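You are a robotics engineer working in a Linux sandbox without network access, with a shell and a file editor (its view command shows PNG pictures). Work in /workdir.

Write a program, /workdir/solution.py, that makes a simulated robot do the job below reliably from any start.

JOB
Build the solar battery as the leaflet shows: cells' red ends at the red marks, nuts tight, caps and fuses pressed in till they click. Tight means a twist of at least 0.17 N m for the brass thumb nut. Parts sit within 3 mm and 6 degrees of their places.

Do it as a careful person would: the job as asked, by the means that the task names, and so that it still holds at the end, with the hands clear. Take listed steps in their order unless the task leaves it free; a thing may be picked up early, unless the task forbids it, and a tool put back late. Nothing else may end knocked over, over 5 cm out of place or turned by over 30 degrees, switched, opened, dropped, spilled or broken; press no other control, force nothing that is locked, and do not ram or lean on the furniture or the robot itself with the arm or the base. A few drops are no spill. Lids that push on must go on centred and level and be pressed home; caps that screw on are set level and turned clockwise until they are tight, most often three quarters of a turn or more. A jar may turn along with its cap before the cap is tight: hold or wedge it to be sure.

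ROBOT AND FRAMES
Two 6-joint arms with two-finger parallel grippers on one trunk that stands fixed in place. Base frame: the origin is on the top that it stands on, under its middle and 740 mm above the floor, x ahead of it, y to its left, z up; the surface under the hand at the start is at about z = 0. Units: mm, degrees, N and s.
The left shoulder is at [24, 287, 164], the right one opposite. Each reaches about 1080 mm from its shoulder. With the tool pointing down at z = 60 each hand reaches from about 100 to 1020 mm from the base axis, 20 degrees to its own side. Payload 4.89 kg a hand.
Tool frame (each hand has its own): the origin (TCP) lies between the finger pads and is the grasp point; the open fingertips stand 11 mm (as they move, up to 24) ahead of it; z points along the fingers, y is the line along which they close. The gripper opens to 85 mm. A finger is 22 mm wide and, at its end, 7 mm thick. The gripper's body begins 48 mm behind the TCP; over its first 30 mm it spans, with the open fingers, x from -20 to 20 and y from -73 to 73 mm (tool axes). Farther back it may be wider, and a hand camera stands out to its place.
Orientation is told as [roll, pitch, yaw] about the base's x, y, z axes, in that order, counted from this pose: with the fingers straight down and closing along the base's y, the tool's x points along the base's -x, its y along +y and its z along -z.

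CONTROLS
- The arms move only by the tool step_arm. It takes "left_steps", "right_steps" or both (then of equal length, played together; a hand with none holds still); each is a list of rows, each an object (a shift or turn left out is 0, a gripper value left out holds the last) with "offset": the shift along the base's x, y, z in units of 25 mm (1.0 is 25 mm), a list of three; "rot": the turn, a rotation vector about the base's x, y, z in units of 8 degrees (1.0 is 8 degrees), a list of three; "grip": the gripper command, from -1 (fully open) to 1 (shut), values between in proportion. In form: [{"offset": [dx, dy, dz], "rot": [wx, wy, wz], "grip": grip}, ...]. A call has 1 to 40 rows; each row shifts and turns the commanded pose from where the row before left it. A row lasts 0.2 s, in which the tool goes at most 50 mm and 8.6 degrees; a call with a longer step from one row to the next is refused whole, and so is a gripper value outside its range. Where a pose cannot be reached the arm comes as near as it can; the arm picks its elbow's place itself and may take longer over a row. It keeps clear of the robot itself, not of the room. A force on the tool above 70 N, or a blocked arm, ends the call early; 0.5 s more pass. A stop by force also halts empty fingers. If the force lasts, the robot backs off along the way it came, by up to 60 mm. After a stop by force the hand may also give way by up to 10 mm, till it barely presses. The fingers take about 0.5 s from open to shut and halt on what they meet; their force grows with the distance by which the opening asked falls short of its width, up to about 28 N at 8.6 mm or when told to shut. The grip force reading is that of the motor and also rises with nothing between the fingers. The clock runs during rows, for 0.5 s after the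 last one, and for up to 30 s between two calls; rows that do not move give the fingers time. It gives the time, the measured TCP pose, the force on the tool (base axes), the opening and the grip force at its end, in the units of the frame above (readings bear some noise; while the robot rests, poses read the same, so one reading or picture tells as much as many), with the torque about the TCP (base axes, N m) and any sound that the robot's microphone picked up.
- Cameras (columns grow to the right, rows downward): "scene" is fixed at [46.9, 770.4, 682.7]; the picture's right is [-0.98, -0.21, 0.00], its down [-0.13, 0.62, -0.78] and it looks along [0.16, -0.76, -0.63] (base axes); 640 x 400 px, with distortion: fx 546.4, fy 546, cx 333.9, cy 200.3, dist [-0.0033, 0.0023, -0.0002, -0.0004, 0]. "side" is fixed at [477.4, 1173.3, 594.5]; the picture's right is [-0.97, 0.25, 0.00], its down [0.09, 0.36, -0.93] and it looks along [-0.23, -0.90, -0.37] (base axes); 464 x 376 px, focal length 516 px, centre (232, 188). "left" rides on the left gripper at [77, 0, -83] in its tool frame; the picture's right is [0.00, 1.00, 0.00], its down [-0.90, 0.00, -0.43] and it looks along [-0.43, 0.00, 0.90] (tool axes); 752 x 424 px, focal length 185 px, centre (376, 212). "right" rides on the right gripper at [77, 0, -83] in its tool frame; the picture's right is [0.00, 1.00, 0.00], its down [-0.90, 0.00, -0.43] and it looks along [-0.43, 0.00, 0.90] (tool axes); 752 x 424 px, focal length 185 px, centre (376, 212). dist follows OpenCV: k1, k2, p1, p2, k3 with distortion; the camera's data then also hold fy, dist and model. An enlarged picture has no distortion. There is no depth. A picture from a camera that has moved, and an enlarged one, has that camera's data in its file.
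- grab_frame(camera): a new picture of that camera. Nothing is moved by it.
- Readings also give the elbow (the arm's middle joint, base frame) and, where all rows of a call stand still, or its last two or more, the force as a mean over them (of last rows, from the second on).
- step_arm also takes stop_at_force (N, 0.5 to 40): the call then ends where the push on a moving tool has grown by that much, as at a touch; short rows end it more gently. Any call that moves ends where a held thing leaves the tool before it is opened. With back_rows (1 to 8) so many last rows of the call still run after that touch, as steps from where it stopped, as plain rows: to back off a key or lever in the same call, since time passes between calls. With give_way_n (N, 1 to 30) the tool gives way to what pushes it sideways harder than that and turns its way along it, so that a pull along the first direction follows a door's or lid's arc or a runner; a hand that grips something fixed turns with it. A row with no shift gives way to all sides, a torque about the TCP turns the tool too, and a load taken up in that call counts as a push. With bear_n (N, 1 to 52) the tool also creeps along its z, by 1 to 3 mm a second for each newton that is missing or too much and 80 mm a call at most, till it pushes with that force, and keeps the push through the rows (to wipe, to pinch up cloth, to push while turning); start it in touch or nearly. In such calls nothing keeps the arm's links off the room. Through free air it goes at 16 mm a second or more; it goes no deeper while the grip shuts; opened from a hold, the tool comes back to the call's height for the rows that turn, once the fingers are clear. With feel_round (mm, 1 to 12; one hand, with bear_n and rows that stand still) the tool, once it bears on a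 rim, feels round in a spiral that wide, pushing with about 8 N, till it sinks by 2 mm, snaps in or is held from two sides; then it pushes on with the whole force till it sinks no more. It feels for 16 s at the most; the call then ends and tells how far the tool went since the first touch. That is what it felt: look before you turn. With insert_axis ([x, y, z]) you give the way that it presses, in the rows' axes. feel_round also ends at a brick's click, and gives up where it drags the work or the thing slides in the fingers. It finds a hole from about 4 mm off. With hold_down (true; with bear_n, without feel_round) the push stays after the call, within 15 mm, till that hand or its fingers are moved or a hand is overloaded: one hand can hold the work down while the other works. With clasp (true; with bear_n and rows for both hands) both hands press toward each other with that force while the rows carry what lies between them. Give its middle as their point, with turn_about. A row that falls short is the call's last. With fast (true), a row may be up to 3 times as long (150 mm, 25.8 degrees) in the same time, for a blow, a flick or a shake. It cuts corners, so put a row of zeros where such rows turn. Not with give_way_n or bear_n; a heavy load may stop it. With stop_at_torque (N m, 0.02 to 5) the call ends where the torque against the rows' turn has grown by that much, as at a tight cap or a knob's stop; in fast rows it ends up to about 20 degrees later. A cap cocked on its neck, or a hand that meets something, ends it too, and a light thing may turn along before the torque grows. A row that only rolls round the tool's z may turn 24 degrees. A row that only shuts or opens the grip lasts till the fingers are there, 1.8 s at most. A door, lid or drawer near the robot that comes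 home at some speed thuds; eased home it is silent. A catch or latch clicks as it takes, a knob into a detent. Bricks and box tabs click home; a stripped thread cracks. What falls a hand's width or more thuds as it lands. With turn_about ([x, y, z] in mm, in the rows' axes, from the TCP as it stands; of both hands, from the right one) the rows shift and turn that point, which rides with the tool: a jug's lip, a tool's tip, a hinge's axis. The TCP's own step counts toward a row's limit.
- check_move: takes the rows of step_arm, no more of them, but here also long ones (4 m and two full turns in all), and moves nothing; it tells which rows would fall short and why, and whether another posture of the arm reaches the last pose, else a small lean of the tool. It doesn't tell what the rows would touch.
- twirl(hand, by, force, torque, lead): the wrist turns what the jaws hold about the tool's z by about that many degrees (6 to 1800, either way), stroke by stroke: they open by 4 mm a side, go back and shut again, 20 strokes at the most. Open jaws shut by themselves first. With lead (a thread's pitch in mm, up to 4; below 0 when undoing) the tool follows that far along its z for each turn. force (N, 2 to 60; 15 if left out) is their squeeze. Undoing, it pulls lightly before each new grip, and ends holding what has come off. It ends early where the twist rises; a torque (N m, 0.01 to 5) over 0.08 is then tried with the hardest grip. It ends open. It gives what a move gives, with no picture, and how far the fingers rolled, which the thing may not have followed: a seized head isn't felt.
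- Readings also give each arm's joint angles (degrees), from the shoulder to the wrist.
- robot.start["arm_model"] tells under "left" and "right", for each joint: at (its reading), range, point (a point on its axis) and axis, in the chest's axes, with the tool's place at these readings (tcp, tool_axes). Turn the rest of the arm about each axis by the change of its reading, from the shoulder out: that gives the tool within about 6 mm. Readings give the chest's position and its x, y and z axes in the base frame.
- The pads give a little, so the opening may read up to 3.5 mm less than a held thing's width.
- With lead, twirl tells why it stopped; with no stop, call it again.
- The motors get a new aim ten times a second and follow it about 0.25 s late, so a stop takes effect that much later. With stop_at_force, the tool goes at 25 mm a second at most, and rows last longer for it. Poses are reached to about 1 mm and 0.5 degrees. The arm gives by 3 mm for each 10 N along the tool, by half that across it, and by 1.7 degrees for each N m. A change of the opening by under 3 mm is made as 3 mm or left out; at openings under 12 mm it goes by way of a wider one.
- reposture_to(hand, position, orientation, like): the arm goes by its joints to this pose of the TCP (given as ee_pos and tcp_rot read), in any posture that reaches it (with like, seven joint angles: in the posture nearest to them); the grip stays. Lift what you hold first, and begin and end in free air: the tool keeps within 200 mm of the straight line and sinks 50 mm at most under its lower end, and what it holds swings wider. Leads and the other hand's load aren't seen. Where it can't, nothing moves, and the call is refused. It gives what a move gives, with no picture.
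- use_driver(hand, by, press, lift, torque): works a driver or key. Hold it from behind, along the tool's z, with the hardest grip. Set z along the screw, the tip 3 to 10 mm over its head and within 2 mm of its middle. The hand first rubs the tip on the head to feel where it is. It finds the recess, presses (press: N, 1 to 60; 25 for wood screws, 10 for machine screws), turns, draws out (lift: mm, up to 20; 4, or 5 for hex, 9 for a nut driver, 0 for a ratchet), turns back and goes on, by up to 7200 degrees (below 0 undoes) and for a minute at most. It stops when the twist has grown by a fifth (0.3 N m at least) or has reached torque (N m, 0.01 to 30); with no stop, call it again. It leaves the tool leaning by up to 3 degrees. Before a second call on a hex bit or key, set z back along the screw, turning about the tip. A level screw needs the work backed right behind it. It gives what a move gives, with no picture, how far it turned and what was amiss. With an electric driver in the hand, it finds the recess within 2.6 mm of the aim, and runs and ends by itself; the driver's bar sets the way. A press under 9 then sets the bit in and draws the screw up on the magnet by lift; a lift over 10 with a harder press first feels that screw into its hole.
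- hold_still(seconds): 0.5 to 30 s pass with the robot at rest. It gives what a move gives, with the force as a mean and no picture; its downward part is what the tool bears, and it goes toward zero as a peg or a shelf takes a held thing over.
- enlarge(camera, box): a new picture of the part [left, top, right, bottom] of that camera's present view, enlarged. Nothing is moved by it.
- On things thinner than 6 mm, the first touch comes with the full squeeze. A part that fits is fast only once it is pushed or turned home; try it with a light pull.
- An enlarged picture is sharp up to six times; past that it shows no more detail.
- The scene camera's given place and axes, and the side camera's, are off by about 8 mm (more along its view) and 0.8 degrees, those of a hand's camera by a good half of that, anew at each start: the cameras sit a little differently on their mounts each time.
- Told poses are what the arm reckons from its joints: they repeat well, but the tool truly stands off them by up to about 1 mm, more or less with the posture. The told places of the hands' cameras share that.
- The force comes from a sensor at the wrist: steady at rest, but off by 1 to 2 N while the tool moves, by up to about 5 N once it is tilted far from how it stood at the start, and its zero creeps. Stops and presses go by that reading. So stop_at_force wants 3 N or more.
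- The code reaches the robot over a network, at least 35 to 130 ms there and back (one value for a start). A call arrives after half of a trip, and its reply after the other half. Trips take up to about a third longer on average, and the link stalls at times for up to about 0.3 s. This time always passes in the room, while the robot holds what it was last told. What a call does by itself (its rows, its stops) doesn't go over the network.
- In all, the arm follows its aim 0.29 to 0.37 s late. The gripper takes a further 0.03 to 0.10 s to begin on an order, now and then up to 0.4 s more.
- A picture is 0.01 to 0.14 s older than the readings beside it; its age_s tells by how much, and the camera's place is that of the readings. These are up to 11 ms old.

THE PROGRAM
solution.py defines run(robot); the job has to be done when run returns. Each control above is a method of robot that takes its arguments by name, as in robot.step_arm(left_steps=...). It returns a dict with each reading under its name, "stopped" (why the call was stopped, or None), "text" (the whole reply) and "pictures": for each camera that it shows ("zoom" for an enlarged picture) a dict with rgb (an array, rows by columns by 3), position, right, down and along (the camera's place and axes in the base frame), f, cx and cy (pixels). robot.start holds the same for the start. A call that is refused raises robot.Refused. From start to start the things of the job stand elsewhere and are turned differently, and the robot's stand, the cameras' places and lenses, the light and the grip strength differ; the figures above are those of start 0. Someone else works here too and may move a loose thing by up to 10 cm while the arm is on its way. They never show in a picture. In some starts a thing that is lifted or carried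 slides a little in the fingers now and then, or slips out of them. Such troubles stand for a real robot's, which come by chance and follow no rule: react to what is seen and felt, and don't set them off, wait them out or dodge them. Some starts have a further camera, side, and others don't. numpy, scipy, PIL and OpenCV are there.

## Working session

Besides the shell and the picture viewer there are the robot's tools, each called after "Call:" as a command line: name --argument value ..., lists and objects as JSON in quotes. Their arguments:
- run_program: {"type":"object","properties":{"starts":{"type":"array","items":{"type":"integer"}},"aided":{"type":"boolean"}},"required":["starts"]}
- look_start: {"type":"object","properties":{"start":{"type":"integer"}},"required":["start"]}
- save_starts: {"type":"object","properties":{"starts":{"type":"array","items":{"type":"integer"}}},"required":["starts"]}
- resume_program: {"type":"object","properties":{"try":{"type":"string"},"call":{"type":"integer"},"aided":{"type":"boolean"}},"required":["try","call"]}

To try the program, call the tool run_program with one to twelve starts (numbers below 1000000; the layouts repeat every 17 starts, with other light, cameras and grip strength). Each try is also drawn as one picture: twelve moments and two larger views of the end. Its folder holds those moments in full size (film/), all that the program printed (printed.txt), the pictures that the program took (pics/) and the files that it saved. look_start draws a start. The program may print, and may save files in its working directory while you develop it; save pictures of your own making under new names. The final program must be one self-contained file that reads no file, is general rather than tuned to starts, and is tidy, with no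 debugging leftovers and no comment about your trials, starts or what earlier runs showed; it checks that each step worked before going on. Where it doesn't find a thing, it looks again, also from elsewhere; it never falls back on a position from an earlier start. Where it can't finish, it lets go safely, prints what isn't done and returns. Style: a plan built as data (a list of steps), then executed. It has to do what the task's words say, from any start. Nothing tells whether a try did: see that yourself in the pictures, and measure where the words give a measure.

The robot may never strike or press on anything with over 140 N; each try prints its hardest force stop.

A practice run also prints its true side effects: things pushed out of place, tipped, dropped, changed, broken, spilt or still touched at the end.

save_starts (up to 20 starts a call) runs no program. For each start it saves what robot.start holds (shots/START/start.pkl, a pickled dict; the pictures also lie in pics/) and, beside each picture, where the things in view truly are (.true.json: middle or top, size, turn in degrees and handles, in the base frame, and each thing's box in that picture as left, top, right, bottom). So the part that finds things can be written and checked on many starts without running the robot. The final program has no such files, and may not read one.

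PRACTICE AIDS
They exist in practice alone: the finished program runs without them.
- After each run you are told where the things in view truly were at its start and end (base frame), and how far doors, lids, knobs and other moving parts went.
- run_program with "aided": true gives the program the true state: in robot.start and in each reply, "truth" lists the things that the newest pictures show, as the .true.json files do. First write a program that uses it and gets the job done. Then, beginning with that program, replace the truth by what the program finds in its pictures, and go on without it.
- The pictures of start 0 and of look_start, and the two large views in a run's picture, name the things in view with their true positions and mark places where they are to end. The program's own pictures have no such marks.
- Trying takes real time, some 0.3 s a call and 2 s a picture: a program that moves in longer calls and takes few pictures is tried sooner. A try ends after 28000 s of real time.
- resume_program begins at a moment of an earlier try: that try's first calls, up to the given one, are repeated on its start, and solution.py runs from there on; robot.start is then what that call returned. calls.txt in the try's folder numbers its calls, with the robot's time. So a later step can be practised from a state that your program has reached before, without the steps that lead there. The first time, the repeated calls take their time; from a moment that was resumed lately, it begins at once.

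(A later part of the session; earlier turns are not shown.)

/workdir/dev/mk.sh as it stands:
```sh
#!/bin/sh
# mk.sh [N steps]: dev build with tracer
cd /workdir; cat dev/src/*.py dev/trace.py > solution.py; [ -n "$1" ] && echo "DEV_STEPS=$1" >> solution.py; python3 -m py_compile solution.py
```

```bash
cd /workdir; dev/mk.sh; cat dev/trace.py; cat dev/st.sh
```

```text
# ================================================================ dev tracer (not part of the final program)
import pickle, time, traceback, os
_T = {'views': [], 'events': [], 'calls': 0, 't0': time.time(), 'job': None}
_log = open('trace.txt', 'w')
def P(*a, out=False):
    line = ' '.join(np.array2string(np.round(x, 1), separator=',', suppress_small=True).replace(' ', '') if isinstance(x, np.ndarray) else f'{x:.2f}' if isinstance(x, (float, np.floating)) else str(x) for x in a)
    _log.write(f"[c{_T['calls']} v{len(_T['views'])}] {line}\n"); _log.flush()
    if out: print(f"[c{_T['calls']}] " + line)
def D(t): return f"{t.part.name}({t.centre[0]:.1f},{t.centre[1]:.1f},{t.centre[2]:.1f} t{t.tilt:.0f} y{np.degrees(np.arctan2(t.pose[1,0],t.pose[0,0])):.0f} q{t.support:.2f})"
def _world():
    j = _T['job']
    return dict(base=j.base and j.base.pose, mounted=[(s.label, t.part.name, t.pose) for s, t in j.mounted.items()], loose=[(t.part.name, t.pose, t.support) for t in j.loose],
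                mounts={a.name: a.mount for a in j.arms}, colours={a.name: a.table_colour for a in j.arms}, shunned={a.name: list(a.shunned) for a in j.arms},
                fixtures=[(t.part.name, [(s.colour, s.centre, s.half) for s in t.part.solids], t.pose) for t in j.table.fixtures] if j.table else [], sides=j.room.sides, span=j.span,
                calls=_T['calls'], nviews=len(_T['views']))
def _dump(): pickle.dump({k: _T[k] for k in ('views', 'events')}, open('trace.pkl', 'wb'))
def _wrap(cls, name, after=None, before=None):
    f = getattr(cls, name)
    def g(self, *a, **k):
        if before: before(self, *a, **k)
        t = time.process_time()
        try: r = f(self, *a, **k)
        except Trouble as e:
            P('  !', name, e); raise
        finally:
            if cls is not Arm: _T['events'].append((name, _world()))
        if after: after(self, r, time.process_time() - t, *a, **k)
        return r
    setattr(cls, name, g)
_view_init = View.__init__
def _vi(self, arm, picture):
    _view_init(self, arm, picture); _T['calls'] += 1
    _T['views'].append(dict(call=_T['calls'], hand=arm.name, tool=self.tool, width=arm.width, f=picture['f'], cx=picture['cx'], cy=picture['cy'], world=_world(), by=traceback.extract_stack()[-3].name,
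                            told=inverse(arm.pose) @ camera_frame(picture)))
View.__init__ = _vi
def _called(arm, r, t, control, **k):
    _T['calls'] += 1; r = arm.reply; n = arm.name
    extra = [l.replace('the force on the tool changed by as much as was asked', 'FORCE')[:170] for l in r['text'].split('\n') if not l.startswith(('left_', 'right_', 'chest', 'clock', 'left joints', 'right joints'))]
    opts = {a: b for a, b in k.items() if not a.endswith('steps') and a not in ('insert_axis', 'hand')}
    P('    ', n[0], control[:5], len(k.get(n + '_steps', [])), opts or '', np.array(r[n + '_ee_pos']), np.array(r[n + '_tcp_rot']), 'F', np.array(r[n + '_ft_force']), 'w', r[n + '_gripper_width'], *extra)
_wrap(Arm, 'call', _called)
_wrap(Arm, 'reaches', lambda a, r, t, tools: (_T.update(calls=_T['calls'] + 1), r or P('  refused', a.name, tools[-1][:3, 3], a.robot.check_move(**{a.name + '_steps': a.rows(tools, 4000, 360)})['text'][:200], _T.update(calls=_T['calls'] + 1))))
_wrap(Job, 'survey', lambda j, r, t: P('survey', f'cpu{t:.0f}', D(j.base), 'back', j.table.back, len(j.table.fixtures), '\n   ' + '\n   '.join(D(x) for x in j.loose)))
_wrap(Job, 'calibrate', lambda j, r, t, a: P('calibrate', a.name, a.calibrated, step_between([v for v in _T['views'] if v['hand'] == a.name][0]['told'], a.mount) * 1, D(j.base)))
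_wrap(Job, 'attempt', lambda j, r, t, s: (P('attempt done', r, f'cpu{t:.0f}'), _dump()), lambda j, s: (P('==', s.label), _dump()))
_wrap(Job, 'inspect', lambda j, r, t, th, *a: P('  inspect', D(th), '->', D(r), f'cpu{t:.1f}'))
_wrap(Job, 'choose', lambda j, r, t, s, th: P('  choose', r.arm.name, 'cost', r.cost, 'staged' * r.staged, 'rough' * r.rough, 'lean', float(leans(th.pose @ r.grip)), float(leans(r.target @ r.grip)), 'open', r.opening, 'to', r.target[:3, 3], f'cpu{t:.1f}'))
_wrap(Job, 'pick', lambda j, r, t, th, c: P('  picked', D(th), 'w', c.arm.width))
def _pre_line(j, s, th, c): _T['grip'], _T['base'] = c.grip, j.base.pose
_wrap(Job, 'line_up', lambda j, r, t, s, th, c: P('  line_up base', step_between(_T['base'], j.base.pose), j.base.support, 'inhand', step_between(inverse(_T['grip']), inverse(c.grip)), th.support, 'tool', r[:3, 3]), _pre_line)
_wrap(Job, 'check', lambda j, r, t, s, th, a: P('  check', r, th.support, 'base', step_between(_T['base'], j.base.pose), j.base.support), lambda j, *a: _T.update(base=j.base.pose))
_run, _init = run, Job.__init__
def _ji(self, robot): _T['job'] = self; _init(self, robot)
Job.__init__ = _ji
def run(robot):
    if 'DEV_STEPS' in globals(): PLAN[:] = [PLAN[i] for i in DEV_STEPS]
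    try: _run(robot)
    except BaseException:
        P(traceback.format_exc()[-1500:], out=True)
    finally:
        _dump(); import resource
        P('real', round(time.time() - _T['t0']), 'cpu', round(time.process_time()), 'MB', resource.getrusage(resource.RUSAGE_SELF).ru_maxrss // 1024, 'robot', max(a.reply['clock'] for a in _T['job'].arms), out=True)
#!/bin/sh
# st.sh RUN [from-pattern] : trace without calls/survey lists
grep -v '^\[[^]]*\]      ' /workdir/runs/$1/trace.txt | grep -v '^   \|attempt done True\|! attempt' | sed -n "/${2:-c0}/,\$p" | cut -c1-${3:-190}
```

Call:
run_program --starts '[120,121,123,124,125,127,128,129,131,132,133,134]'

```text
start 120: the program ran to its end; ended at 2010 s after 669 calls; force stops 0; side effects: none; picture: runs/023_start120/film.png
truly, at the start (base frame, mm): battery base middle [373.0, 371.0, 51.0], turned 156.0 degrees; blue battery cell middle [450.0, 725.0, 52.0], turned -90.0 degrees; blue battery cell middle [450.0, 645.0, 52.0], turned -90.0 degrees; blue battery cell middle [454.0, 551.0, 52.0], turned -104.0 degrees; red busbar middle [325.0, 615.0, 11.0], turned 0.0 degrees; orange busbar middle [325.0, 735.0, 11.0], turned 0.0 degrees; orange busbar middle [306.0, 543.0, 11.0], turned 26.0 degrees; black busbar middle [325.0, 675.0, 11.0], turned 0.0 degrees; white clamp bar middle [365.0, 85.0, 11.0], turned 0.0 degrees; clear terminal guard middle [365.0, -25.0, 41.0], turned 0.0 degrees; brass thumb nut middle [64.0, 706.0, 9.0], turned 64.0 degrees; brass thumb nut middle [140.0, 698.0, 9.0], turned 36.0 degrees; brass thumb nut middle [255.0, 596.0, 15.0], turned -18.0 degrees; brass thumb nut middle [152.0, 550.0, 9.0], turned 17.0 degrees; brass thumb nut middle [154.0,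 166.0, 9.0], turned -50.0 degrees; brass thumb nut middle [292.0, 140.0, 15.0], turned 90.0 degrees
truly, at the end (base frame, mm): battery base middle [373.0, 371.0, 51.0], turned 156.0 degrees; blue battery cell middle [421.0, 349.0, 55.0], turned 155.0 degrees; blue battery cell middle [373.0, 370.0, 55.0], turned -25.0 degrees; blue battery cell middle [326.0, 391.0, 55.0], turned 156.0 degrees; red busbar middle [458.0, 368.0, 93.0], turned -25.0 degrees; orange busbar middle [384.0, 330.0, 93.0], turned -24.0 degrees; orange busbar middle [363.0, 410.0, 93.0], turned -25.0 degrees; black busbar middle [289.0, 373.0, 93.0], turned 155.0 degrees; white clamp bar middle [373.0, 370.0, 89.0], turned -24.0 degrees; clear terminal guard middle [372.0, 371.0, 107.0], turned 156.0 degrees; brass thumb nut middle [434.0, 379.0, 100.0], turned -65.0 degrees; brass thumb nut middle [359.0, 340.0, 100.0], turned -112.0 degrees; brass thumb nut middle [407.0, 319.0, 100.0], turned 169.0 degrees; brass thumb nut middle [339.0, 421.0, 100.0], turned -64.0 degrees; brass thumb nut middle [312.0, 361.0, 100.0], turned 7.0 degrees; brass thumb nut middle [387.0, 400.0, 100.0], turned -132.0 degrees
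The battery is built.
[c669] real 2950 cpu 71 MB 173 robot 2009.50

start 121: the program ran to its end; ended at 2658 s after 844 calls; force stops 0; side effects: none; picture: runs/023_start121/film.png
truly, at the start (base frame, mm): battery base middle [338.0, -74.0, 51.0], turned 0.0 degrees; blue battery cell middle [450.0, 325.0, 52.0], turned -90.0 degrees; blue battery cell middle [464.0, 247.0, 52.0], turned 83.0 degrees; blue battery cell middle [450.0, 165.0, 52.0], turned -90.0 degrees; red busbar middle [325.0, 215.0, 11.0], turned 0.0 degrees; orange busbar middle [325.0, 335.0, 11.0], turned 0.0 degrees; orange busbar middle [325.0, 155.0, 11.0], turned 0.0 degrees; black busbar middle [325.0, 275.0, 11.0], turned 0.0 degrees; white clamp bar middle [365.0, -315.0, 11.0], turned 0.0 degrees; clear terminal guard middle [365.0, -425.0, 41.0], turned 0.0 degrees; brass thumb nut middle [225.0, 367.0, 15.0], turned -46.0 degrees; brass thumb nut middle [202.0, 290.0, 10.0], turned -113.0 degrees; brass thumb nut middle [132.0, 246.0, 9.0], turned 130.0 degrees; brass thumb nut middle [153.0, 154.0, 9.0], turned -124.0 degrees; brass thumb nut middle [240.0, -260.0, 15.0], turned 90.0 degrees; brass thumb nut middle [278.0, -281.0, 15.0], turned 180.0 degrees
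truly, at the end (base frame, mm): battery base middle [338.0, -75.0, 51.0], turned 1.0 degrees; blue battery cell middle [337.0, -76.0, 55.0], turned -180.0 degrees; blue battery cell middle [390.0, -75.0, 55.0], turned 0.0 degrees; blue battery cell middle [286.0, -76.0, 55.0], turned 0.0 degrees; red busbar middle [259.0, -109.0, 93.0], turned -1.0 degrees; orange busbar middle [312.0, -43.0, 93.0], turned 0.0 degrees; orange busbar middle [364.0, -108.0, 93.0], turned -179.0 degrees; black busbar middle [415.0, -42.0, 93.0], turned 1.0 degrees; white clamp bar middle [337.0, -75.0, 89.0], turned 1.0 degrees; clear terminal guard middle [337.0, -75.0, 107.0], turned 1.0 degrees; brass thumb nut middle [286.0, -43.0, 100.0], turned 94.0 degrees; brass thumb nut middle [389.0, -42.0, 100.0], turned 36.0 degrees; brass thumb nut middle [337.0, -43.0, 100.0], turned 177.0 degrees; brass thumb nut middle [390.0, -108.0, 100.0], turned -27.0 degrees; brass thumb nut middle [337.0, -109.0, 100.0], turned 148.0 degrees; brass thumb nut middle [286.0, -109.0, 100.0], turned -145.0 degrees
first cell: what was held has slipped out
first cell: what was held has slipped out
second orange busbar: what was held has slipped out
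nut 1: what was held has slipped out
yellow fuse: the right hand can't get there
yellow fuse: the left hand can't get there
yellow fuse: the left hand can't get there
yellow fuse: what was held has slipped out
The battery is built.
[c844] real 3938 cpu 120 MB 176 robot 2657.60

start 123: the program ran to its end; ended at 2591 s after 933 calls; force stops 1, the hardest at 70 N; side effects: none; picture: runs/023_start123/film.png
truly, at the start (base frame, mm): battery base middle [428.0, -39.0, 51.0], turned 87.0 degrees; blue battery cell middle [450.0, 325.0, 52.0], turned -90.0 degrees; blue battery cell middle [450.0, 245.0, 52.0], turned -90.0 degrees; blue battery cell middle [450.0, 165.0, 52.0], turned -90.0 degrees; red busbar middle [325.0, 215.0, 11.0], turned 0.0 degrees; orange busbar middle [325.0, 335.0, 11.0], turned 0.0 degrees; orange busbar middle [332.0, 166.0, 11.0], turned -31.0 degrees; black busbar middle [325.0, 275.0, 11.0], turned 0.0 degrees; white clamp bar middle [365.0, -315.0, 11.0], turned 0.0 degrees; clear terminal guard middle [365.0, -425.0, 41.0], turned 0.0 degrees; brass thumb nut middle [147.0, 286.0, 9.0], turned 164.0 degrees; brass thumb nut middle [89.0, 171.0, 9.0], turned -37.0 degrees; brass thumb nut middle [202.0, 125.0, 10.0], turned -69.0 degrees; brass thumb nut middle [240.0, -260.0, 15.0], turned 90.0 degrees; brass thumb nut middle [292.0, -260.0, 15.0], turned 90.0 degrees; red post cap middle [344.0, -260.0, 16.0], turned 90.0 degrees
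truly, at the end (base frame, mm): battery base middle [428.0, -39.0, 51.0], turned 87.0 degrees; blue battery cell middle [428.0, -39.0, 55.0], turned -93.0 degrees; blue battery cell middle [425.0, -90.0, 55.0], turned 87.0 degrees; blue battery cell middle [430.0, 14.0, 55.0], turned 87.0 degrees; red busbar middle [458.0, -118.0, 93.0], turned -93.0 degrees; orange busbar middle [393.0, -62.0, 93.0], turned -93.0 degrees; orange busbar middle [462.0, -15.0, 93.0], turned -93.0 degrees; black busbar middle [400.0, 41.0, 93.0], turned -93.0 degrees; white clamp bar middle [428.0, -38.0, 89.0], turned 87.0 degrees; clear terminal guard middle [428.0, -40.0, 107.0], turned 87.0 degrees; brass thumb nut middle [398.0, 15.0, 100.0], turned 106.0 degrees; brass thumb nut middle [461.0, -40.0, 100.0], turned 169.0 degrees; brass thumb nut middle [392.0, -88.0, 100.0], turned -120.0 degrees; brass thumb nut middle [463.0, 12.0, 100.0], turned -115.0 degrees; brass thumb nut middle [458.0, -92.0, 100.0], turned 117.0 degrees; brass thumb nut middle [395.0, -37.0, 100.0], turned 79.0 degrees
second orange busbar: the orange busbar has been moved
nut 6: what was held has slipped out
nut 6: the thumb nut is not where it was
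nut 6: no thumb nut is to be seen
green fuse: the green fuse is not where it was
The battery is built.
[c933] real 3687 cpu 170 MB 174 robot 2591.30

start 124: the program ran to its end; ended at 2314 s after 782 calls; force stops 0; side effects: none; picture: runs/023_start124/film.png
truly, at the start (base frame, mm): battery base middle [399.0, 55.0, 51.0], turned -91.0 degrees; blue battery cell middle [427.0, 433.0, 52.0], turned 87.0 degrees; blue battery cell middle [450.0, 345.0, 52.0], turned -90.0 degrees; blue battery cell middle [450.0, 265.0, 52.0], turned -90.0 degrees; red busbar middle [354.0, 259.0, 11.0], turned -135.0 degrees; orange busbar middle [325.0, 435.0, 11.0], turned 0.0 degrees; orange busbar middle [284.0, 139.0, 5.0], turned -142.0 degrees; black busbar middle [325.0, 375.0, 11.0], turned 0.0 degrees; white clamp bar middle [365.0, -215.0, 11.0], turned 0.0 degrees; clear terminal guard middle [365.0, -325.0, 41.0], turned 0.0 degrees; brass thumb nut middle [188.0, 457.0, 11.0], turned 74.0 degrees; brass thumb nut middle [259.0, 393.0, 15.0], turned 146.0 degrees; brass thumb nut middle [139.0, 240.0, 9.0], turned 16.0 degrees; brass thumb nut middle [182.0, 193.0, 9.0], turned -173.0 degrees; brass thumb nut middle [163.0, -128.0, 9.0], turned 67.0 degrees; brass thumb nut middle [292.0, -160.0, 15.0], turned 90.0 degrees
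truly, at the end (base frame, mm): battery base middle [399.0, 55.0, 51.0], turned -91.0 degrees; blue battery cell middle [399.0, 3.0, 55.0], turned -91.0 degrees; blue battery cell middle [399.0, 107.0, 55.0], turned -91.0 degrees; blue battery cell middle [400.0, 55.0, 55.0], turned 89.0 degrees; red busbar middle [368.0, 133.0, 93.0], turned 89.0 degrees; orange busbar middle [432.0, 81.0, 93.0], turned -89.0 degrees; orange busbar middle [367.0, 31.0, 93.0], turned -91.0 degrees; black busbar middle [431.0, -24.0, 93.0], turned -91.0 degrees; white clamp bar middle [399.0, 56.0, 89.0], turned 89.0 degrees; clear terminal guard middle [399.0, 54.0, 107.0], turned 89.0 degrees; brass thumb nut middle [432.0, 2.0, 100.0], turned 85.0 degrees; brass thumb nut middle [366.0, 4.0, 100.0], turned 94.0 degrees; brass thumb nut middle [366.0, 107.0, 100.0], turned -14.0 degrees; brass thumb nut middle [367.0, 56.0, 100.0], turned 52.0 degrees; brass thumb nut middle [433.0, 55.0, 100.0], turned 156.0 degrees; brass thumb nut middle [432.0, 107.0, 100.0], turned -131.0 degrees
The battery is built.
[c782] real 3313 cpu 97 MB 176 robot 2313.60

start 125: the program ran to its end; ended at 2201 s after 747 calls; force stops 0; side effects: none; picture: runs/023_start125/film.png
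truly, at the start (base frame, mm): battery base middle [306.0, -71.0, 51.0], turned -152.0 degrees; blue battery cell middle [470.0, 327.0, 51.0], turned -40.0 degrees; blue battery cell middle [450.0, 245.0, 52.0], turned -90.0 degrees; blue battery cell middle [450.0, 165.0, 52.0], turned -90.0 degrees; red busbar middle [447.0, 89.0, 5.0], turned -171.0 degrees; orange busbar middle [325.0, 335.0, 11.0], turned 0.0 degrees; orange busbar middle [279.0, 162.0, 11.0], turned 37.0 degrees; black busbar middle [325.0, 275.0, 11.0], turned 0.0 degrees; white clamp bar middle [365.0, -315.0, 11.0], turned 0.0 degrees; clear terminal guard middle [365.0, -425.0, 41.0], turned 0.0 degrees; brass thumb nut middle [232.0, 389.0, 10.0], turned -108.0 degrees; brass thumb nut middle [256.0, 298.0, 15.0], turned 37.0 degrees; brass thumb nut middle [246.0, 227.0, 15.0], turned 7.0 degrees; brass thumb nut middle [175.0, 210.0, 9.0], turned 132.0 degrees; brass thumb nut middle [305.0, -255.0, 15.0], turned -99.0 degrees; red post cap middle [358.0, -219.0, 10.0], turned -155.0 degrees
truly, at the end (base frame, mm): battery base middle [306.0, -71.0, 51.0], turned -152.0 degrees; blue battery cell middle [260.0, -96.0, 55.0], turned -153.0 degrees; blue battery cell middle [351.0, -47.0, 55.0], turned -152.0 degrees; blue battery cell middle [306.0, -71.0, 55.0], turned 27.0 degrees; red busbar middle [359.0, -6.0, 93.0], turned 29.0 degrees; orange busbar middle [267.0, -53.0, 93.0], turned 28.0 degrees; orange busbar middle [343.0, -88.0, 93.0], turned 28.0 degrees; black busbar middle [252.0, -137.0, 93.0], turned 27.0 degrees; white clamp bar middle [305.0, -71.0, 89.0], turned 28.0 degrees; clear terminal guard middle [305.0, -71.0, 107.0], turned 28.0 degrees; brass thumb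 nut middle [245.0, -66.0, 100.0], turned 16.0 degrees; brass thumb nut middle [321.0, -101.0, 100.0], turned 49.0 degrees; brass thumb nut middle [367.0, -76.0, 100.0], turned -67.0 degrees; brass thumb nut middle [275.0, -125.0, 100.0], turned -175.0 degrees; brass thumb nut middle [336.0, -18.0, 100.0], turned 138.0 degrees; brass thumb nut middle [291.0, -42.0, 100.0], turned -14.0 degrees
The battery is built.
[c747] real 3465 cpu 93 MB 177 robot 2200.60

start 127: the program ran to its end; ended at 2380 s after 854 calls; force stops 0; side effects: none; picture: runs/023_start127/film.png
truly, at the start (base frame, mm): battery base middle [343.0, -84.0, 51.0], turned 171.0 degrees; blue battery cell middle [426.0, 407.0, 46.0], turned 98.0 degrees; blue battery cell middle [450.0, 245.0, 52.0], turned -90.0 degrees; blue battery cell middle [423.0, 143.0, 52.0], turned 95.0 degrees; red busbar middle [314.0, 216.0, 11.0], turned -125.0 degrees; orange busbar middle [325.0, 335.0, 11.0], turned 0.0 degrees; orange busbar middle [325.0, 155.0, 11.0], turned 0.0 degrees; black busbar middle [325.0, 275.0, 11.0], turned 0.0 degrees; white clamp bar middle [403.0, -320.0, 11.0], turned -174.0 degrees; clear terminal guard middle [365.0, -425.0, 41.0], turned 0.0 degrees; brass thumb nut middle [113.0, 301.0, 9.0], turned 80.0 degrees; brass thumb nut middle [240.0, 275.0, 15.0], turned 90.0 degrees; brass thumb nut middle [240.0, 215.0, 15.0], turned 90.0 degrees; brass thumb nut middle [194.0, 130.0, 9.0], turned 144.0 degrees; brass thumb nut middle [240.0, -260.0, 15.0], turned 90.0 degrees; brass thumb nut middle [292.0, -260.0, 15.0], turned 90.0 degrees
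truly, at the end (base frame, mm): battery base middle [343.0, -84.0, 51.0], turned 171.0 degrees; blue battery cell middle [343.0, -85.0, 55.0], turned -9.0 degrees; blue battery cell middle [394.0, -92.0, 55.0], turned 171.0 degrees; blue battery cell middle [292.0, -77.0, 55.0], turned 171.0 degrees; red busbar middle [425.0, -64.0, 93.0], turned 171.0 degrees; orange busbar middle [363.0, -121.0, 93.0], turned -8.0 degrees; orange busbar middle [323.0, -47.0, 93.0], turned -9.0 degrees; black busbar middle [262.0, -105.0, 93.0], turned -9.0 degrees; white clamp bar middle [344.0, -84.0, 89.0], turned 172.0 degrees; clear terminal guard middle [342.0, -84.0, 107.0], turned -8.0 degrees; brass thumb nut middle [287.0, -109.0, 100.0], turned 107.0 degrees; brass thumb nut middle [348.0, -52.0, 100.0], turned -34.0 degrees; brass thumb nut middle [399.0, -59.0, 100.0], turned 56.0 degrees; brass thumb nut middle [297.0, -44.0, 100.0], turned 156.0 degrees; brass thumb nut middle [337.0, -117.0, 100.0], turned -19.0 degrees; brass thumb nut middle [389.0, -124.0, 100.0], turned 143.0 degrees
clamp bar: what was held has slipped out
clamp bar: the clamp bar doesn't go in
The battery is built.
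[c854] real 3823 cpu 128 MB 175 robot 2379.70

start 128: the program ran to its end; ended at 2188 s after 727 calls; force stops 0; side effects: none; picture: runs/023_start128/film.png
truly, at the start (base frame, mm): battery base middle [362.0, -49.0, 51.0], turned 177.0 degrees; blue battery cell middle [416.0, 325.0, 52.0], turned 4.0 degrees; blue battery cell middle [450.0, 245.0, 52.0], turned -90.0 degrees; blue battery cell middle [450.0, 165.0, 52.0], turned -90.0 degrees; red busbar middle [334.0, 130.0, 11.0], turned 1.0 degrees; orange busbar middle [325.0, 335.0, 11.0], turned 0.0 degrees; orange busbar middle [278.0, 68.0, 5.0], turned -172.0 degrees; black busbar middle [325.0, 275.0, 11.0], turned 0.0 degrees; white clamp bar middle [365.0, -315.0, 11.0], turned 0.0 degrees; clear terminal guard middle [365.0, -425.0, 41.0], turned 0.0 degrees; brass thumb nut middle [147.0, 280.0, 9.0], turned -47.0 degrees; brass thumb nut middle [202.0, 273.0, 10.0], turned -140.0 degrees; brass thumb nut middle [224.0, 209.0, 15.0], turned -147.0 degrees; brass thumb nut middle [129.0, 213.0, 9.0], turned -142.0 degrees; brass thumb nut middle [125.0, -221.0, 9.0], turned 104.0 degrees; brass thumb nut middle [242.0, -222.0, 10.0], turned -169.0 degrees
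truly, at the end (base frame, mm): battery base middle [362.0, -49.0, 51.0], turned 177.0 degrees; blue battery cell middle [310.0, -46.0, 55.0], turned 178.0 degrees; blue battery cell middle [362.0, -48.0, 55.0], turned -3.0 degrees; blue battery cell middle [414.0, -52.0, 55.0], turned 177.0 degrees; red busbar middle [442.0, -20.0, 93.0], turned -3.0 degrees; orange busbar middle [385.0, -83.0, 93.0], turned -5.0 degrees; orange busbar middle [337.0, -14.0, 93.0], turned -2.0 degrees; black busbar middle [283.0, -78.0, 93.0], turned -3.0 degrees; white clamp bar middle [361.0, -48.0, 89.0], turned -3.0 degrees; clear terminal guard middle [361.0, -49.0, 107.0], turned -3.0 degrees; brass thumb nut middle [360.0, -81.0, 100.0], turned 131.0 degrees; brass thumb nut middle [364.0, -15.0, 100.0], turned 1.0 degrees; brass thumb nut middle [309.0, -79.0, 100.0], turned -148.0 degrees; brass thumb nut middle [416.0, -19.0, 100.0], turned -74.0 degrees; brass thumb nut middle [311.0, -13.0, 100.0], turned 2.0 degrees; brass thumb nut middle [412.0, -85.0, 100.0], turned -76.0 degrees
nut 1: the thumb nut has been moved
The battery is built.
[c727] real 3414 cpu 97 MB 174 robot 2187.80

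start 129: the program ran to its end; ended at 2045 s after 707 calls; force stops 0; side effects: none; picture: runs/023_start129/film.png
truly, at the start (base frame, mm): battery base middle [367.0, -46.0, 51.0], turned -86.0 degrees; blue battery cell middle [450.0, 325.0, 52.0], turned -90.0 degrees; blue battery cell middle [450.0, 245.0, 52.0], turned -90.0 degrees; blue battery cell middle [438.0, 160.0, 52.0], turned -78.0 degrees; red busbar middle [484.0, 61.0, 5.0], turned 76.0 degrees; orange busbar middle [325.0, 335.0, 11.0], turned 0.0 degrees; orange busbar middle [325.0, 155.0, 11.0], turned 0.0 degrees; black busbar middle [325.0, 275.0, 11.0], turned 0.0 degrees; white clamp bar middle [365.0, -315.0, 11.0], turned 0.0 degrees; clear terminal guard middle [365.0, -425.0, 41.0], turned 0.0 degrees; brass thumb nut middle [202.0, 354.0, 10.0], turned 22.0 degrees; brass thumb nut middle [253.0, 294.0, 15.0], turned 63.0 degrees; brass thumb nut middle [143.0, 199.0, 9.0], turned -14.0 degrees; brass thumb nut middle [144.0, 108.0, 9.0], turned -126.0 degrees; brass thumb nut middle [240.0, -260.0, 15.0], turned 90.0 degrees; brass thumb nut middle [292.0, -260.0, 15.0], turned 90.0 degrees
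truly, at the end (base frame, mm): battery base middle [367.0, -46.0, 51.0], turned -86.0 degrees; blue battery cell middle [371.0, -98.0, 55.0], turned -86.0 degrees; blue battery cell middle [367.0, -46.0, 55.0], turned 94.0 degrees; blue battery cell middle [363.0, 5.0, 55.0], turned -86.0 degrees; red busbar middle [329.0, 28.0, 93.0], turned -87.0 degrees; orange busbar middle [337.0, -74.0, 93.0], turned 94.0 degrees; orange busbar middle [398.0, -18.0, 93.0], turned -84.0 degrees; black busbar middle [406.0, -121.0, 93.0], turned -86.0 degrees; white clamp bar middle [366.0, -46.0, 89.0], turned 94.0 degrees; clear terminal guard middle [367.0, -47.0, 107.0], turned 94.0 degrees; brass thumb nut middle [338.0, -101.0, 100.0], turned 156.0 degrees; brass thumb nut middle [396.0, 7.0, 100.0], turned -68.0 degrees; brass thumb nut middle [404.0, -96.0, 100.0], turned -161.0 degrees; brass thumb nut middle [335.0, -48.0, 100.0], turned -166.0 degrees; brass thumb nut middle [400.0, -44.0, 100.0], turned -33.0 degrees; brass thumb nut middle [330.0, 3.0, 100.0], turned 137.0 degrees
first orange busbar: the orange busbar has been moved
The battery is built.
[c707] real 3076 cpu 94 MB 175 robot 2045.10

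start 131: the program ran to its end; ended at 2136 s after 694 calls; force stops 0; side effects: none; picture: runs/023_start131/film.png
truly, at the start (base frame, mm): battery base middle [390.0, -60.0, 51.0], turned -90.0 degrees; blue battery cell middle [450.0, 325.0, 52.0], turned -90.0 degrees; blue battery cell middle [450.0, 245.0, 52.0], turned -90.0 degrees; blue battery cell middle [426.0, 165.0, 52.0], turned -146.0 degrees; red busbar middle [355.0, 203.0, 11.0], turned 96.0 degrees; orange busbar middle [325.0, 335.0, 11.0], turned 0.0 degrees; orange busbar middle [286.0, 30.0, 5.0], turned 69.0 degrees; black busbar middle [325.0, 275.0, 11.0], turned 0.0 degrees; white clamp bar middle [365.0, -315.0, 11.0], turned 0.0 degrees; clear terminal guard middle [365.0, -425.0, 41.0], turned 0.0 degrees; brass thumb nut middle [160.0, 325.0, 9.0], turned 151.0 degrees; brass thumb nut middle [237.0, 293.0, 15.0], turned -158.0 degrees; brass thumb nut middle [162.0, 243.0, 9.0], turned -19.0 degrees; brass thumb nut middle [164.0, 175.0, 9.0], turned 39.0 degrees; brass thumb nut middle [240.0, -260.0, 15.0], turned 90.0 degrees; brass thumb nut middle [292.0, -260.0, 15.0], turned 90.0 degrees
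truly, at the end (base frame, mm): battery base middle [390.0, -60.0, 51.0], turned -90.0 degrees; blue battery cell middle [390.0, -61.0, 55.0], turned 90.0 degrees; blue battery cell middle [389.0, -112.0, 55.0], turned -90.0 degrees; blue battery cell middle [390.0, -8.0, 55.0], turned -90.0 degrees; red busbar middle [357.0, 18.0, 93.0], turned -90.0 degrees; orange busbar middle [423.0, -34.0, 93.0], turned -88.0 degrees; orange busbar middle [357.0, -86.0, 93.0], turned -91.0 degrees; black busbar middle [422.0, -138.0, 93.0], turned -89.0 degrees; white clamp bar middle [389.0, -59.0, 89.0], turned 90.0 degrees; clear terminal guard middle [365.0, -425.0, 41.0], turned 0.0 degrees; brass thumb nut middle [357.0, -61.0, 100.0], turned -31.0 degrees; brass thumb nut middle [357.0, -9.0, 100.0], turned -180.0 degrees; brass thumb nut middle [356.0, -112.0, 100.0], turned -173.0 degrees; brass thumb nut middle [422.0, -112.0, 100.0], turned -97.0 degrees; brass thumb nut middle [423.0, -8.0, 100.0], turned -25.0 degrees; brass thumb nut middle [423.0, -61.0, 100.0], turned 98.0 degrees
yellow fuse: the jaws didn't get hold of the yellow fuse
yellow fuse: the yellow fuse can't be reached
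yellow fuse: the yellow fuse can't be reached
yellow fuse: the yellow fuse can't be reached
yellow fuse: the yellow fuse can't be reached
yellow fuse: the yellow fuse can't be reached
yellow fuse: the yellow fuse can't be reached
yellow fuse: the yellow fuse can't be reached
yellow fuse: the yellow fuse can't be reached
yellow fuse: the yellow fuse can't be reached
Not done: yellow fuse, guard
[c694] real 3201 cpu 121 MB 176 robot 2135.80

start 132: the program ran to its end; ended at 2348 s after 805 calls; force stops 0; side effects: none; picture: runs/023_start132/film.png
truly, at the start (base frame, mm): battery base middle [311.0, -83.0, 51.0], turned -9.0 degrees; blue battery cell middle [450.0, 325.0, 52.0], turned -90.0 degrees; blue battery cell middle [450.0, 245.0, 52.0], turned -90.0 degrees; blue battery cell middle [450.0, 165.0, 52.0], turned -90.0 degrees; red busbar middle [326.0, 145.0, 11.0], turned 20.0 degrees; orange busbar middle [325.0, 335.0, 11.0], turned 0.0 degrees; orange busbar middle [277.0, 58.0, 5.0], turned 105.0 degrees; black busbar middle [325.0, 275.0, 11.0], turned 0.0 degrees; white clamp bar middle [365.0, -315.0, 11.0], turned 0.0 degrees; clear terminal guard middle [365.0, -425.0, 41.0], turned 0.0 degrees; brass thumb nut middle [252.0, 368.0, 15.0], turned 119.0 degrees; brass thumb nut middle [125.0, 291.0, 9.0], turned -161.0 degrees; brass thumb nut middle [262.0, 194.0, 15.0], turned 111.0 degrees; brass thumb nut middle [101.0, -166.0, 9.0], turned 164.0 degrees; brass thumb nut middle [306.0, -268.0, 15.0], turned 19.0 degrees; red post cap middle [344.0, -260.0, 16.0], turned 90.0 degrees
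truly, at the end (base frame, mm): battery base middle [311.0, -83.0, 51.0], turned -9.0 degrees; blue battery cell middle [363.0, -91.0, 55.0], turned -9.0 degrees; blue battery cell middle [311.0, -84.0, 55.0], turned 171.0 degrees; blue battery cell middle [260.0, -75.0, 55.0], turned -9.0 degrees; red busbar middle [229.0, -104.0, 93.0], turned -9.0 degrees; orange busbar middle [290.0, -47.0, 93.0], turned -10.0 degrees; orange busbar middle [332.0, -120.0, 93.0], turned 172.0 degrees; black busbar middle [393.0, -62.0, 93.0], turned -9.0 degrees; white clamp bar middle [310.0, -83.0, 89.0], turned -9.0 degrees; clear terminal guard middle [310.0, -83.0, 107.0], turned -9.0 degrees; brass thumb nut middle [254.0, -108.0, 100.0], turned 86.0 degrees; brass thumb nut middle [316.0, -51.0, 100.0], turned -53.0 degrees; brass thumb nut middle [368.0, -58.0, 100.0], turned -101.0 degrees; brass thumb nut middle [306.0, -116.0, 100.0], turned 104.0 degrees; brass thumb nut middle [358.0, -123.0, 100.0], turned 4.0 degrees; brass thumb nut middle [265.0, -43.0, 100.0], turned 60.0 degrees
first cell: the base has been moved
The battery is built.
[c805] real 3384 cpu 94 MB 174 robot 2348.40

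start 133: the program ran to its end; ended at 552 s after 339 calls; force stops 1, the hardest at 70 N; side effects: none; picture: runs/023_start133/film.png
truly, at the start (base frame, mm): battery base middle [390.0, 90.0, 51.0], turned -90.0 degrees; blue battery cell middle [450.0, 475.0, 52.0], turned -90.0 degrees; blue battery cell middle [450.0, 395.0, 52.0], turned -90.0 degrees; blue battery cell middle [450.0, 315.0, 52.0], turned -90.0 degrees; red busbar middle [347.0, 317.0, 11.0], turned -165.0 degrees; orange busbar middle [325.0, 485.0, 11.0], turned 0.0 degrees; orange busbar middle [285.0, 115.0, 5.0], turned -76.0 degrees; black busbar middle [325.0, 425.0, 11.0], turned 0.0 degrees; white clamp bar middle [367.0, -150.0, 11.0], turned 0.0 degrees; clear terminal guard middle [366.0, -260.0, 41.0], turned 0.0 degrees; brass thumb nut middle [261.0, 446.0, 15.0], turned -48.0 degrees; brass thumb nut middle [168.0, 415.0, 9.0], turned -87.0 degrees; brass thumb nut middle [223.0, 360.0, 15.0], turned -13.0 degrees; brass thumb nut middle [144.0, 266.0, 9.0], turned -85.0 degrees; brass thumb nut middle [242.0, -94.0, 15.0], turned 90.0 degrees; brass thumb nut middle [294.0, -95.0, 15.0], turned 90.0 degrees
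truly, at the end (base frame, mm): battery base middle [390.0, 90.0, 51.0], turned -90.0 degrees; blue battery cell middle [391.0, 142.0, 55.0], turned -90.0 degrees; blue battery cell middle [429.0, 397.0, 52.0], turned -90.0 degrees; blue battery cell middle [444.0, 316.0, 52.0], turned -90.0 degrees; red busbar middle [347.0, 317.0, 11.0], turned -165.0 degrees; orange busbar middle [325.0, 485.0, 11.0], turned 0.0 degrees; orange busbar middle [285.0, 115.0, 5.0], turned -76.0 degrees; black busbar middle [325.0, 425.0, 11.0], turned 0.0 degrees; white clamp bar middle [367.0, -150.0, 11.0], turned 0.0 degrees; clear terminal guard middle [366.0, -260.0, 41.0], turned 0.0 degrees; brass thumb nut middle [261.0, 446.0, 15.0], turned -47.0 degrees; brass thumb nut middle [168.0, 415.0, 9.0], turned -87.0 degrees; brass thumb nut middle [223.0, 360.0, 15.0], turned -13.0 degrees; brass thumb nut middle [144.0, 266.0, 9.0], turned -85.0 degrees; brass thumb nut middle [242.0, -94.0, 15.0], turned 90.0 degrees; brass thumb nut middle [294.0, -95.0, 15.0], turned 90.0 degrees
first cell: what was held has slipped out
first cell: the cell is not where it was
first cell: the cell has slid in the fingers
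first cell: the cell has slid in the fingers
first cell: the cell has slid in the fingers
first cell: the left hand was stopped on its way
first cell: the cell has slid in the fingers
first cell: the cell has slid in the fingers
first cell: the cell has slid in the fingers
first cell: the cell has slid in the fingers
Not done: first cell, middle cell, last cell, clamp bar, red busbar, first orange busbar, second orange busbar, black busbar, nut 1, nut 2, nut 3, nut 4, nut 5, nut 6, red cap, black cap, green fuse, yellow fuse, guard
[c339] real 675 cpu 52 MB 158 robot 551.50

start 134: the program ran to its end; ended at 2110 s after 725 calls; force stops 0; side effects: none; picture: runs/023_start134/film.png
truly, at the start (base frame, mm): battery base middle [433.0, -54.0, 51.0], turned 100.0 degrees; blue battery cell middle [450.0, 325.0, 52.0], turned -90.0 degrees; blue battery cell middle [450.0, 245.0, 52.0], turned -90.0 degrees; blue battery cell middle [450.0, 165.0, 52.0], turned -90.0 degrees; red busbar middle [299.0, 184.0, 11.0], turned 147.0 degrees; orange busbar middle [325.0, 335.0, 11.0], turned 0.0 degrees; orange busbar middle [277.0, 13.0, 5.0], turned 109.0 degrees; black busbar middle [325.0, 275.0, 11.0], turned 0.0 degrees; white clamp bar middle [365.0, -315.0, 11.0], turned 0.0 degrees; clear terminal guard middle [365.0, -425.0, 41.0], turned 0.0 degrees; brass thumb nut middle [74.0, 305.0, 9.0], turned -60.0 degrees; brass thumb nut middle [200.0, 280.0, 10.0], turned 1.0 degrees; brass thumb nut middle [148.0, 127.0, 9.0], turned -90.0 degrees; brass thumb nut middle [224.0, 87.0, 9.0], turned -22.0 degrees; brass thumb nut middle [240.0, -260.0, 15.0], turned 90.0 degrees; brass thumb nut middle [291.0, -243.0, 15.0], turned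 -179.0 degrees
truly, at the end (base frame, mm): battery base middle [433.0, -54.0, 51.0], turned 100.0 degrees; blue battery cell middle [442.0, -105.0, 55.0], turned 100.0 degrees; blue battery cell middle [433.0, -54.0, 55.0], turned -80.0 degrees; blue battery cell middle [424.0, -2.0, 55.0], turned 100.0 degrees; red busbar middle [479.0, -124.0, 93.0], turned 100.0 degrees; orange busbar middle [404.0, -85.0, 93.0], turned -80.0 degrees; orange busbar middle [462.0, -23.0, 93.0], turned 99.0 degrees; black busbar middle [387.0, 17.0, 93.0], turned -80.0 degrees; white clamp bar middle [433.0, -54.0, 89.0], turned 100.0 degrees; clear terminal guard middle [433.0, -55.0, 107.0], turned 100.0 degrees; brass thumb nut middle [475.0, -99.0, 100.0], turned 170.0 degrees; brass thumb nut middle [466.0, -49.0, 100.0], turned -120.0 degrees; brass thumb nut middle [457.0, 3.0, 100.0], turned 175.0 degrees; brass thumb nut middle [392.0, -8.0, 100.0], turned 18.0 degrees; brass thumb nut middle [401.0, -60.0, 100.0], turned -155.0 degrees; brass thumb nut middle [410.0, -110.0, 100.0], turned -156.0 degrees
first cell: what was held has slipped out
last cell: what was held has slipped out
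nut 4: what was held has slipped out
The battery is built.
[c725] real 3388 cpu 103 MB 175 robot 2110.00
```

```bash
cd /workdir; cat dev/src/60_job.py
```

```text
# ---------------------------------------------------------------- doing the job

class Job(Bench):
    """Carries out the steps of the plan."""
    ATTEMPTS = 10
    TIGHT = 0.25

    def __init__(self, robot):
        super().__init__(robot)
        self.held = None

    @property
    def clicked(self):
        """Whether a click has been heard since the last part was picked up."""
        return any(arm.clicked for arm in self.arms)

    def install(self, step):
        """Tries until the step's part sits in its seat; tells whether it does."""
        for _ in range(self.ATTEMPTS):
            try:
                if self.attempt(step):
                    return True
            except Trouble as trouble:
                print(f"{step.label}: {trouble}")
                self.let_go()
        return False

    def attempt(self, step):
        """Takes a part to the step's seat or, if it lies badly for that, to a better place; tells whether it is mounted."""
        if not any(thing.part is step.part for thing in self.loose):
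            self.survey()
        candidates = [thing for thing in self.loose if thing.part is step.part]
        if not candidates:
            raise Trouble(f"no {step.part.name} is to be seen")
        thing = max(candidates, key=lambda each: each.support - each.tilt / 300 + each.corners[:, 2].min() / 200)
        self.room.mind(self.assembly + [Thing(step.part, self.seat(step))])
        rough = self.surroundings(thing).to_seat(thing, self.seat(step), self.arms)
        thing = self.inspect(thing, rough.arm, thing.pose @ rough.grip) if rough else self.inspect(thing)
        error = self.misfit(step, thing)
        if norm(error[:2]) < 2.5 and error[2] < step.let_go and norm(error[3:]) < 6:
            return self.complete(step, thing, rough.arm if rough else self.arms[0])
        carry = self.choose(step, thing)
        self.pick(thing, carry)
        if carry.staged:
            self.set_down(carry.target)
            return False
        self.insert(step, thing, carry)
        return self.complete(step, thing, carry.arm)

    def choose(self, step, thing):
        """A carry to the seat or else one to the table that leads on to the seat."""
        around, seat = self.surroundings(thing), self.seat(step)
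        direct = around.to_seat(thing, seat, self.arms)
        if direct and direct.cost < 5:
            return direct
        options = [(direct.cost - 4, direct)] if direct else []
        spots = self.table.free_spots(thing, self.parts(thing), seat[:3, 3])
        as_it_lies = shift(*-thing.centre[:2], -thing.corners[:, 2].min()) @ thing.pose
        for rest in [resting(thing.part, up) for up in thing.part.rests[:2]] + [as_it_lies]:
            rough = rest is as_it_lies
            if rough and options:
                break
            for carry in around.to_table(thing, rough_grips(thing) if rough else grips_of(thing.part), rest, spots)[:5]:
                placed = Thing(thing.part, carry.target)
                onward = around.to_seat(placed, seat, self.arms)
                if onward or rough or placed.rest < thing.rest:
                    options.append((carry.cost / 2 + (onward.cost if onward else 20), dataclasses.replace(carry, rough=rough)))
        if not options:
            thing.support -= 0.2
            raise Trouble(f"the {thing.part.name} can't be reached")
        return min(options, key=lambda option: option[0])[1]

    def pick(self, thing, carry):
        arm = carry.arm
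        self.travel(arm, thing.pose @ carry.grip, opening=carry.opening)
        tool = thing.pose @ carry.grip
        clear = 15 + thing.corners[:, 2].max() - tip_height(tool, carry.opening)
        self.descend(arm, shift(z=clear) @ tool, 8)
        view, others = arm.picture(thing.corners), self.parts(thing)
        if hidden(inner_points(thing), arm, arm.pose, others + [view.hand]) < 0.4:
            if not fit([thing], [view], others, (2, 2, 0.2, 0.5, 0.5, 2), (2.5, 1.5), view.frame[:3, :3]):
                raise Trouble(f"the {thing.part.name} has been moved")
        tool = thing.pose @ carry.grip
        self.descend(arm, tool, 6, slack=2)
        arm.grip(0)
        slip = step_between(inverse(carry.grip), inverse(arm.pose) @ thing.pose)
        carry.grip = inverse(moved(inverse(carry.grip), slip * [1, 0, 1, 0, 1, 0]))
        if carry.rough:
            carry.width = max(arm.width, 10)
        if not -3.5 < arm.width - carry.width < 2.5:
            arm.shunned.append((tool, 1.5))
            arm.grip(carry.opening)
            raise Trouble(f"the jaws didn't get hold of the {thing.part.name}")
        self.held = (thing, carry, thing.pose)
        for each in self.arms:
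            each.clicked = False

    def descend(self, arm, tool, force, slack=0.0):
        """Goes down to a pose where nothing should be in the way."""
        if tool[2, 3] < arm.aim[2, 3] and arm.lower(tool, force, 5) and arm.pose[2, 3] - tool[2, 3] > slack:
            arm.shunned.append((tool, 1.5))
            raise Trouble(f"the {arm.name} hand met something on its way down")

    def carry_to(self, target):
        """Takes the held thing to the clear height over a pose."""
        thing, carry, _ = self.held
        thing.pose = carry.arm.pose @ inverse(carry.grip)
        try:
            self.travel(carry.arm, target @ carry.grip, thing)
        finally:
            thing.pose = carry.arm.pose @ inverse(carry.grip)
        if carry.arm.width < carry.width - 5:
            raise Trouble(f"the {thing.part.name} slipped out")

    def release(self):
        thing, carry, _ = self.held
        thing.pose, self.held = carry.arm.pose @ inverse(carry.grip), None
        carry.arm.grip(carry.width + Surroundings.RELEASE)

    def set_down(self, target):
        _, carry, _ = self.held
        self.carry_to(target)
        carry.arm.lower(shift(z=12) @ target @ carry.grip, 8, 5)
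        carry.arm.lower(shift(z=-3) @ target @ carry.grip, 4, 1.5)
        self.release()

    def let_go(self):
        """Puts what is held back where it came from; of what has fallen, notes where to look for it."""
        if self.held:
            thing, carry, origin = self.held
            with contextlib.suppress(Trouble):
                if carry.arm.width > carry.width - 5:
                    self.set_down(origin)
            with contextlib.suppress(Trouble):
                if self.held and carry.arm.width > carry.width - 5:
                    carry.arm.lower(shift(z=-thing.corners[:, 2].min()) @ carry.arm.aim, 6, 5)
            if self.held:
                self.release()
                thing.pose = shift(*thing.centre[:2], 3) @ resting(thing.part, Z)

    def line_up(self, step, thing, carry):
        """Looks at the held part over its seat; gives the tool's pose that would seat it."""
        arm, spin = carry.arm, pose(rotation=(inverse(self.seat(step)) @ carry.target)[:3, :3])
        places = [shift(*side * step.aside * (carry.target @ carry.grip)[:3, 1]) @ carry.target for side in (1, -1)]
        self.carry_to(min(places, key=lambda each: self.room.strain(arm, (shift(z=60) @ each @ carry.grip)[None])[0]))
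        seated = Thing(thing.part, carry.target)
        view = arm.picture(np.vstack([seated.corners, thing.corners]), 45 if thing.part.radius < 100 else 5)
        if not self.follow_base([view], thing):
            self.loose = []
            raise Trouble("the base has been moved")
        firm, slid = Thing(thing.part, thing.pose), Thing(thing.part, thing.pose)
        fit([firm], [view], self.parts(thing), (0.4, 0.2, 0.25, 0.2, 0.4, 0.2), (1.5, 1, 1), arm.pose[:3, :3])
        fit([slid], [view], self.parts(thing), (2, 0.2, 2, 0.3, 5, 0.3), (5, 3, 1.5, 1), arm.pose[:3, :3])
        best = slid if slid.support > firm.support + 0.12 else firm
        thing.pose, thing.support = best.pose, best.support
        if best.support < LIKELY:
            raise Trouble(f"the {thing.part.name} has slid in the fingers")
        carry.grip = inverse(thing.pose) @ arm.pose
        carry.target = self.seat(step) @ spin
        if step.aside:
            self.carry_to(carry.target)
        return carry.target @ carry.grip

    def insert(self, step, thing, carry):
        """Puts the held part into its seat, feeling round for it if need be, and lets go."""
        arm, weight = carry.arm, 8 if thing.part is CELL else 4
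        hops = [radius * np.array([np.cos(spin), np.sin(spin)]) for radius, count in ((0, 1), (0.9, 6), (1.8, 9))
                for spin in np.linspace(0, 2 * np.pi, count, endpoint=False)]
        rim = 0
        for some in (hops[:1], hops + hops[:1]):
            tool = self.line_up(step, thing, carry)
            for hop in some:
                arm.move([shift(*hop, step.entry + 4) @ tool], pace=8)
                arm.lower(shift(*hop, -1) @ tool, weight, 1.5)
                height = arm.pose[2, 3] - tool[2, 3]
                rim = min(max(rim, height), step.entry + 4)
                if 1.5 < height < max((step.entry + step.let_go) / 2, step.entry - 4, rim - 2.5):
                    arm.bear(15, 2, give_way_n=3)
                if arm.pose[2, 3] - tool[2, 3] < step.let_go:
                    return self.release()
                arm.move([shift(z=4) @ arm.pose])
        raise Trouble(f"the {thing.part.name} doesn't go in")

    def complete(self, step, thing, arm):
        """Tightens or presses the part as the step asks, and checks that it sits."""
        for _ in range(3):
            firm = {"tighten": self.tighten, "press": self.press}.get(step.finish, lambda *_: True)(step, thing, arm)
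            error = self.check(step, thing, arm)
            if norm(error[:2]) > 2.5 or norm(error[3:]) > 10:
                break
            if firm and abs(error[2]) < 2 and norm(error[3:]) < 5:
                self.loose.remove(thing)
                self.mounted[step] = thing
                return True
            if not step.finish:
                self.press(step, thing, arm)
        raise Trouble(f"the {thing.part.name} doesn't sit right")

    def nearest_seat(self, step, thing):
        """The step's seat, turned as the thing is if its symmetry allows."""
        spins = self.seat(step) @ turns_of(step.part)
        return spins[np.argmax(spins[:, :3, 0] @ thing.pose[:3, 0])]

    def misfit(self, step, thing):
        """The shift and turn by which the thing is off its seat."""
        return step_between(self.nearest_seat(step, thing), thing.pose) * [1, 1, 1, 1, 1, thing.part.symmetry < ROUND]

    def check(self, step, thing, arm):
        """Looks at a part that should be in its seat; gives how far it is from there."""
        views = self.look(thing, 45 if thing.part.radius < 100 else 5, arm)
        self.follow_base(views)
        others, seat = self.parts(thing), self.nearest_seat(step, thing)
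        best = Thing(thing.part, seat)
        fit([best], views, others, (0.6, 0.6, 0.4, 0.05, 0.05, 1), (2, 1.5, 1))
        raised = [Thing(thing.part, shift(z=share * step.entry) @ seat) for share in (0.3, 0.65, 1)]
        for each in raised:
            fit([each], views, others, (3, 3, 3, 4, 4, 4))
        best = max([best] + [each for each in raised if each.support > best.support + 0.1], key=standing)
        if best.support < (LIKELY if step.finish else SURE):
            raise Trouble(f"the {thing.part.name} isn't in its seat")
        thing.pose, thing.support = best.pose, best.support
        return self.misfit(step, thing)

    def stand_over(self, point, arm, opening, turning):
        """Brings a hand to just above a point; gives the arm and its pose with the fingertips at the point.

        turning: the hand must be upright and free to roll.
        """
        around = self.surroundings()
        tools = np.array([shift(*point) @ turn(Z, yaw) @ turn(Y, 15 * side) @ TOOL_DOWN @ shift(11 * side, 0, -fingertip(opening))
                          for side in ((0,) if turning else (0, -1, 1)) for yaw in range(0, 360, 15)])
        options = []
        for each in self.arms:
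            costs = around.arm_cost(each, tools)
            rolls = each.posture(np.vstack([tools, each.aim[None]]))[0][:, 3]
            blocked = np.mean(np.isinf(costs[abs(rolls[:-1]) < 160])) * turning
            costs = costs + leans(tools) / 15 + abs(rolls[:-1] - rolls[-1]) / 200 + 2 * (each is not arm) + 20 * blocked
            options.append((costs.min(), each, tools[costs.argmin()]))
        cost, arm, tool = min(options, key=lambda option: option[0])
        if np.isinf(cost):
            raise Trouble("no hand can get there")
        self.travel(arm, tool, opening=opening)
        if turning:
            self.make_way(arm, tools)
        return arm, tool

    def press(self, step, thing, arm):
        """Presses the part down with shut fingers; tells whether it has clicked."""
        if not self.clicked:
            arm, tool = self.stand_over(self.seat(step)[:3, 3] * [1, 1, 0] + thing.corners[:, 2].max() * Z, arm, 0, False)
            arm.lower(shift(z=-step.entry) @ tool, 5)
            for force in (30, 52) if step.finish else (15,):
                if not self.clicked:
                    arm.bear(force, 2.5)
            arm.move([shift(z=15) @ tool], pace=10)
        return self.clicked

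    def tighten(self, step, thing, arm):
        """Runs the nut down its stud, with the fingertips staying above the busbar; tells whether it has come tight."""
        lowest = self.seat(step)[:3, 3] + 11.5 * Z
        spare = max(thing.corners[:, 2].max() - 6.5 - lowest[2], 0)
        arm, tool = self.stand_over(lowest, arm, 34, True)
        self.descend(arm, shift(z=spare) @ tool, 6, slack=2)
        for _ in range(4):
            if arm.twirl(self.TIGHT, lead=float(np.clip(spare / 3, 0.1, 1))):
                return True
            spare, roll = max(spare - 2.7, 0), step_between(np.eye(4), inverse(tool) @ arm.pose)[5]
            arm.move([shift(z=spare) @ tool @ turn(Z, roll)])
        return False

    def withdraw(self):
        """Takes both hands up and away from the work."""
        for arm in self.arms:
            if not any(arm.is_at(stand) for stand in self.room.stands[arm]):
                with contextlib.suppress(Trouble):
                    self.travel(arm, self.room.stands[arm][0], parking=True)


def run(robot):
    job = Job(robot)
    remaining = list(PLAN)
    while remaining and job.install(remaining[0]):
        remaining.pop(0)
    job.withdraw()
    print("Not done: " + ", ".join(step.label for step in remaining) if remaining else "The battery is built.")
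```

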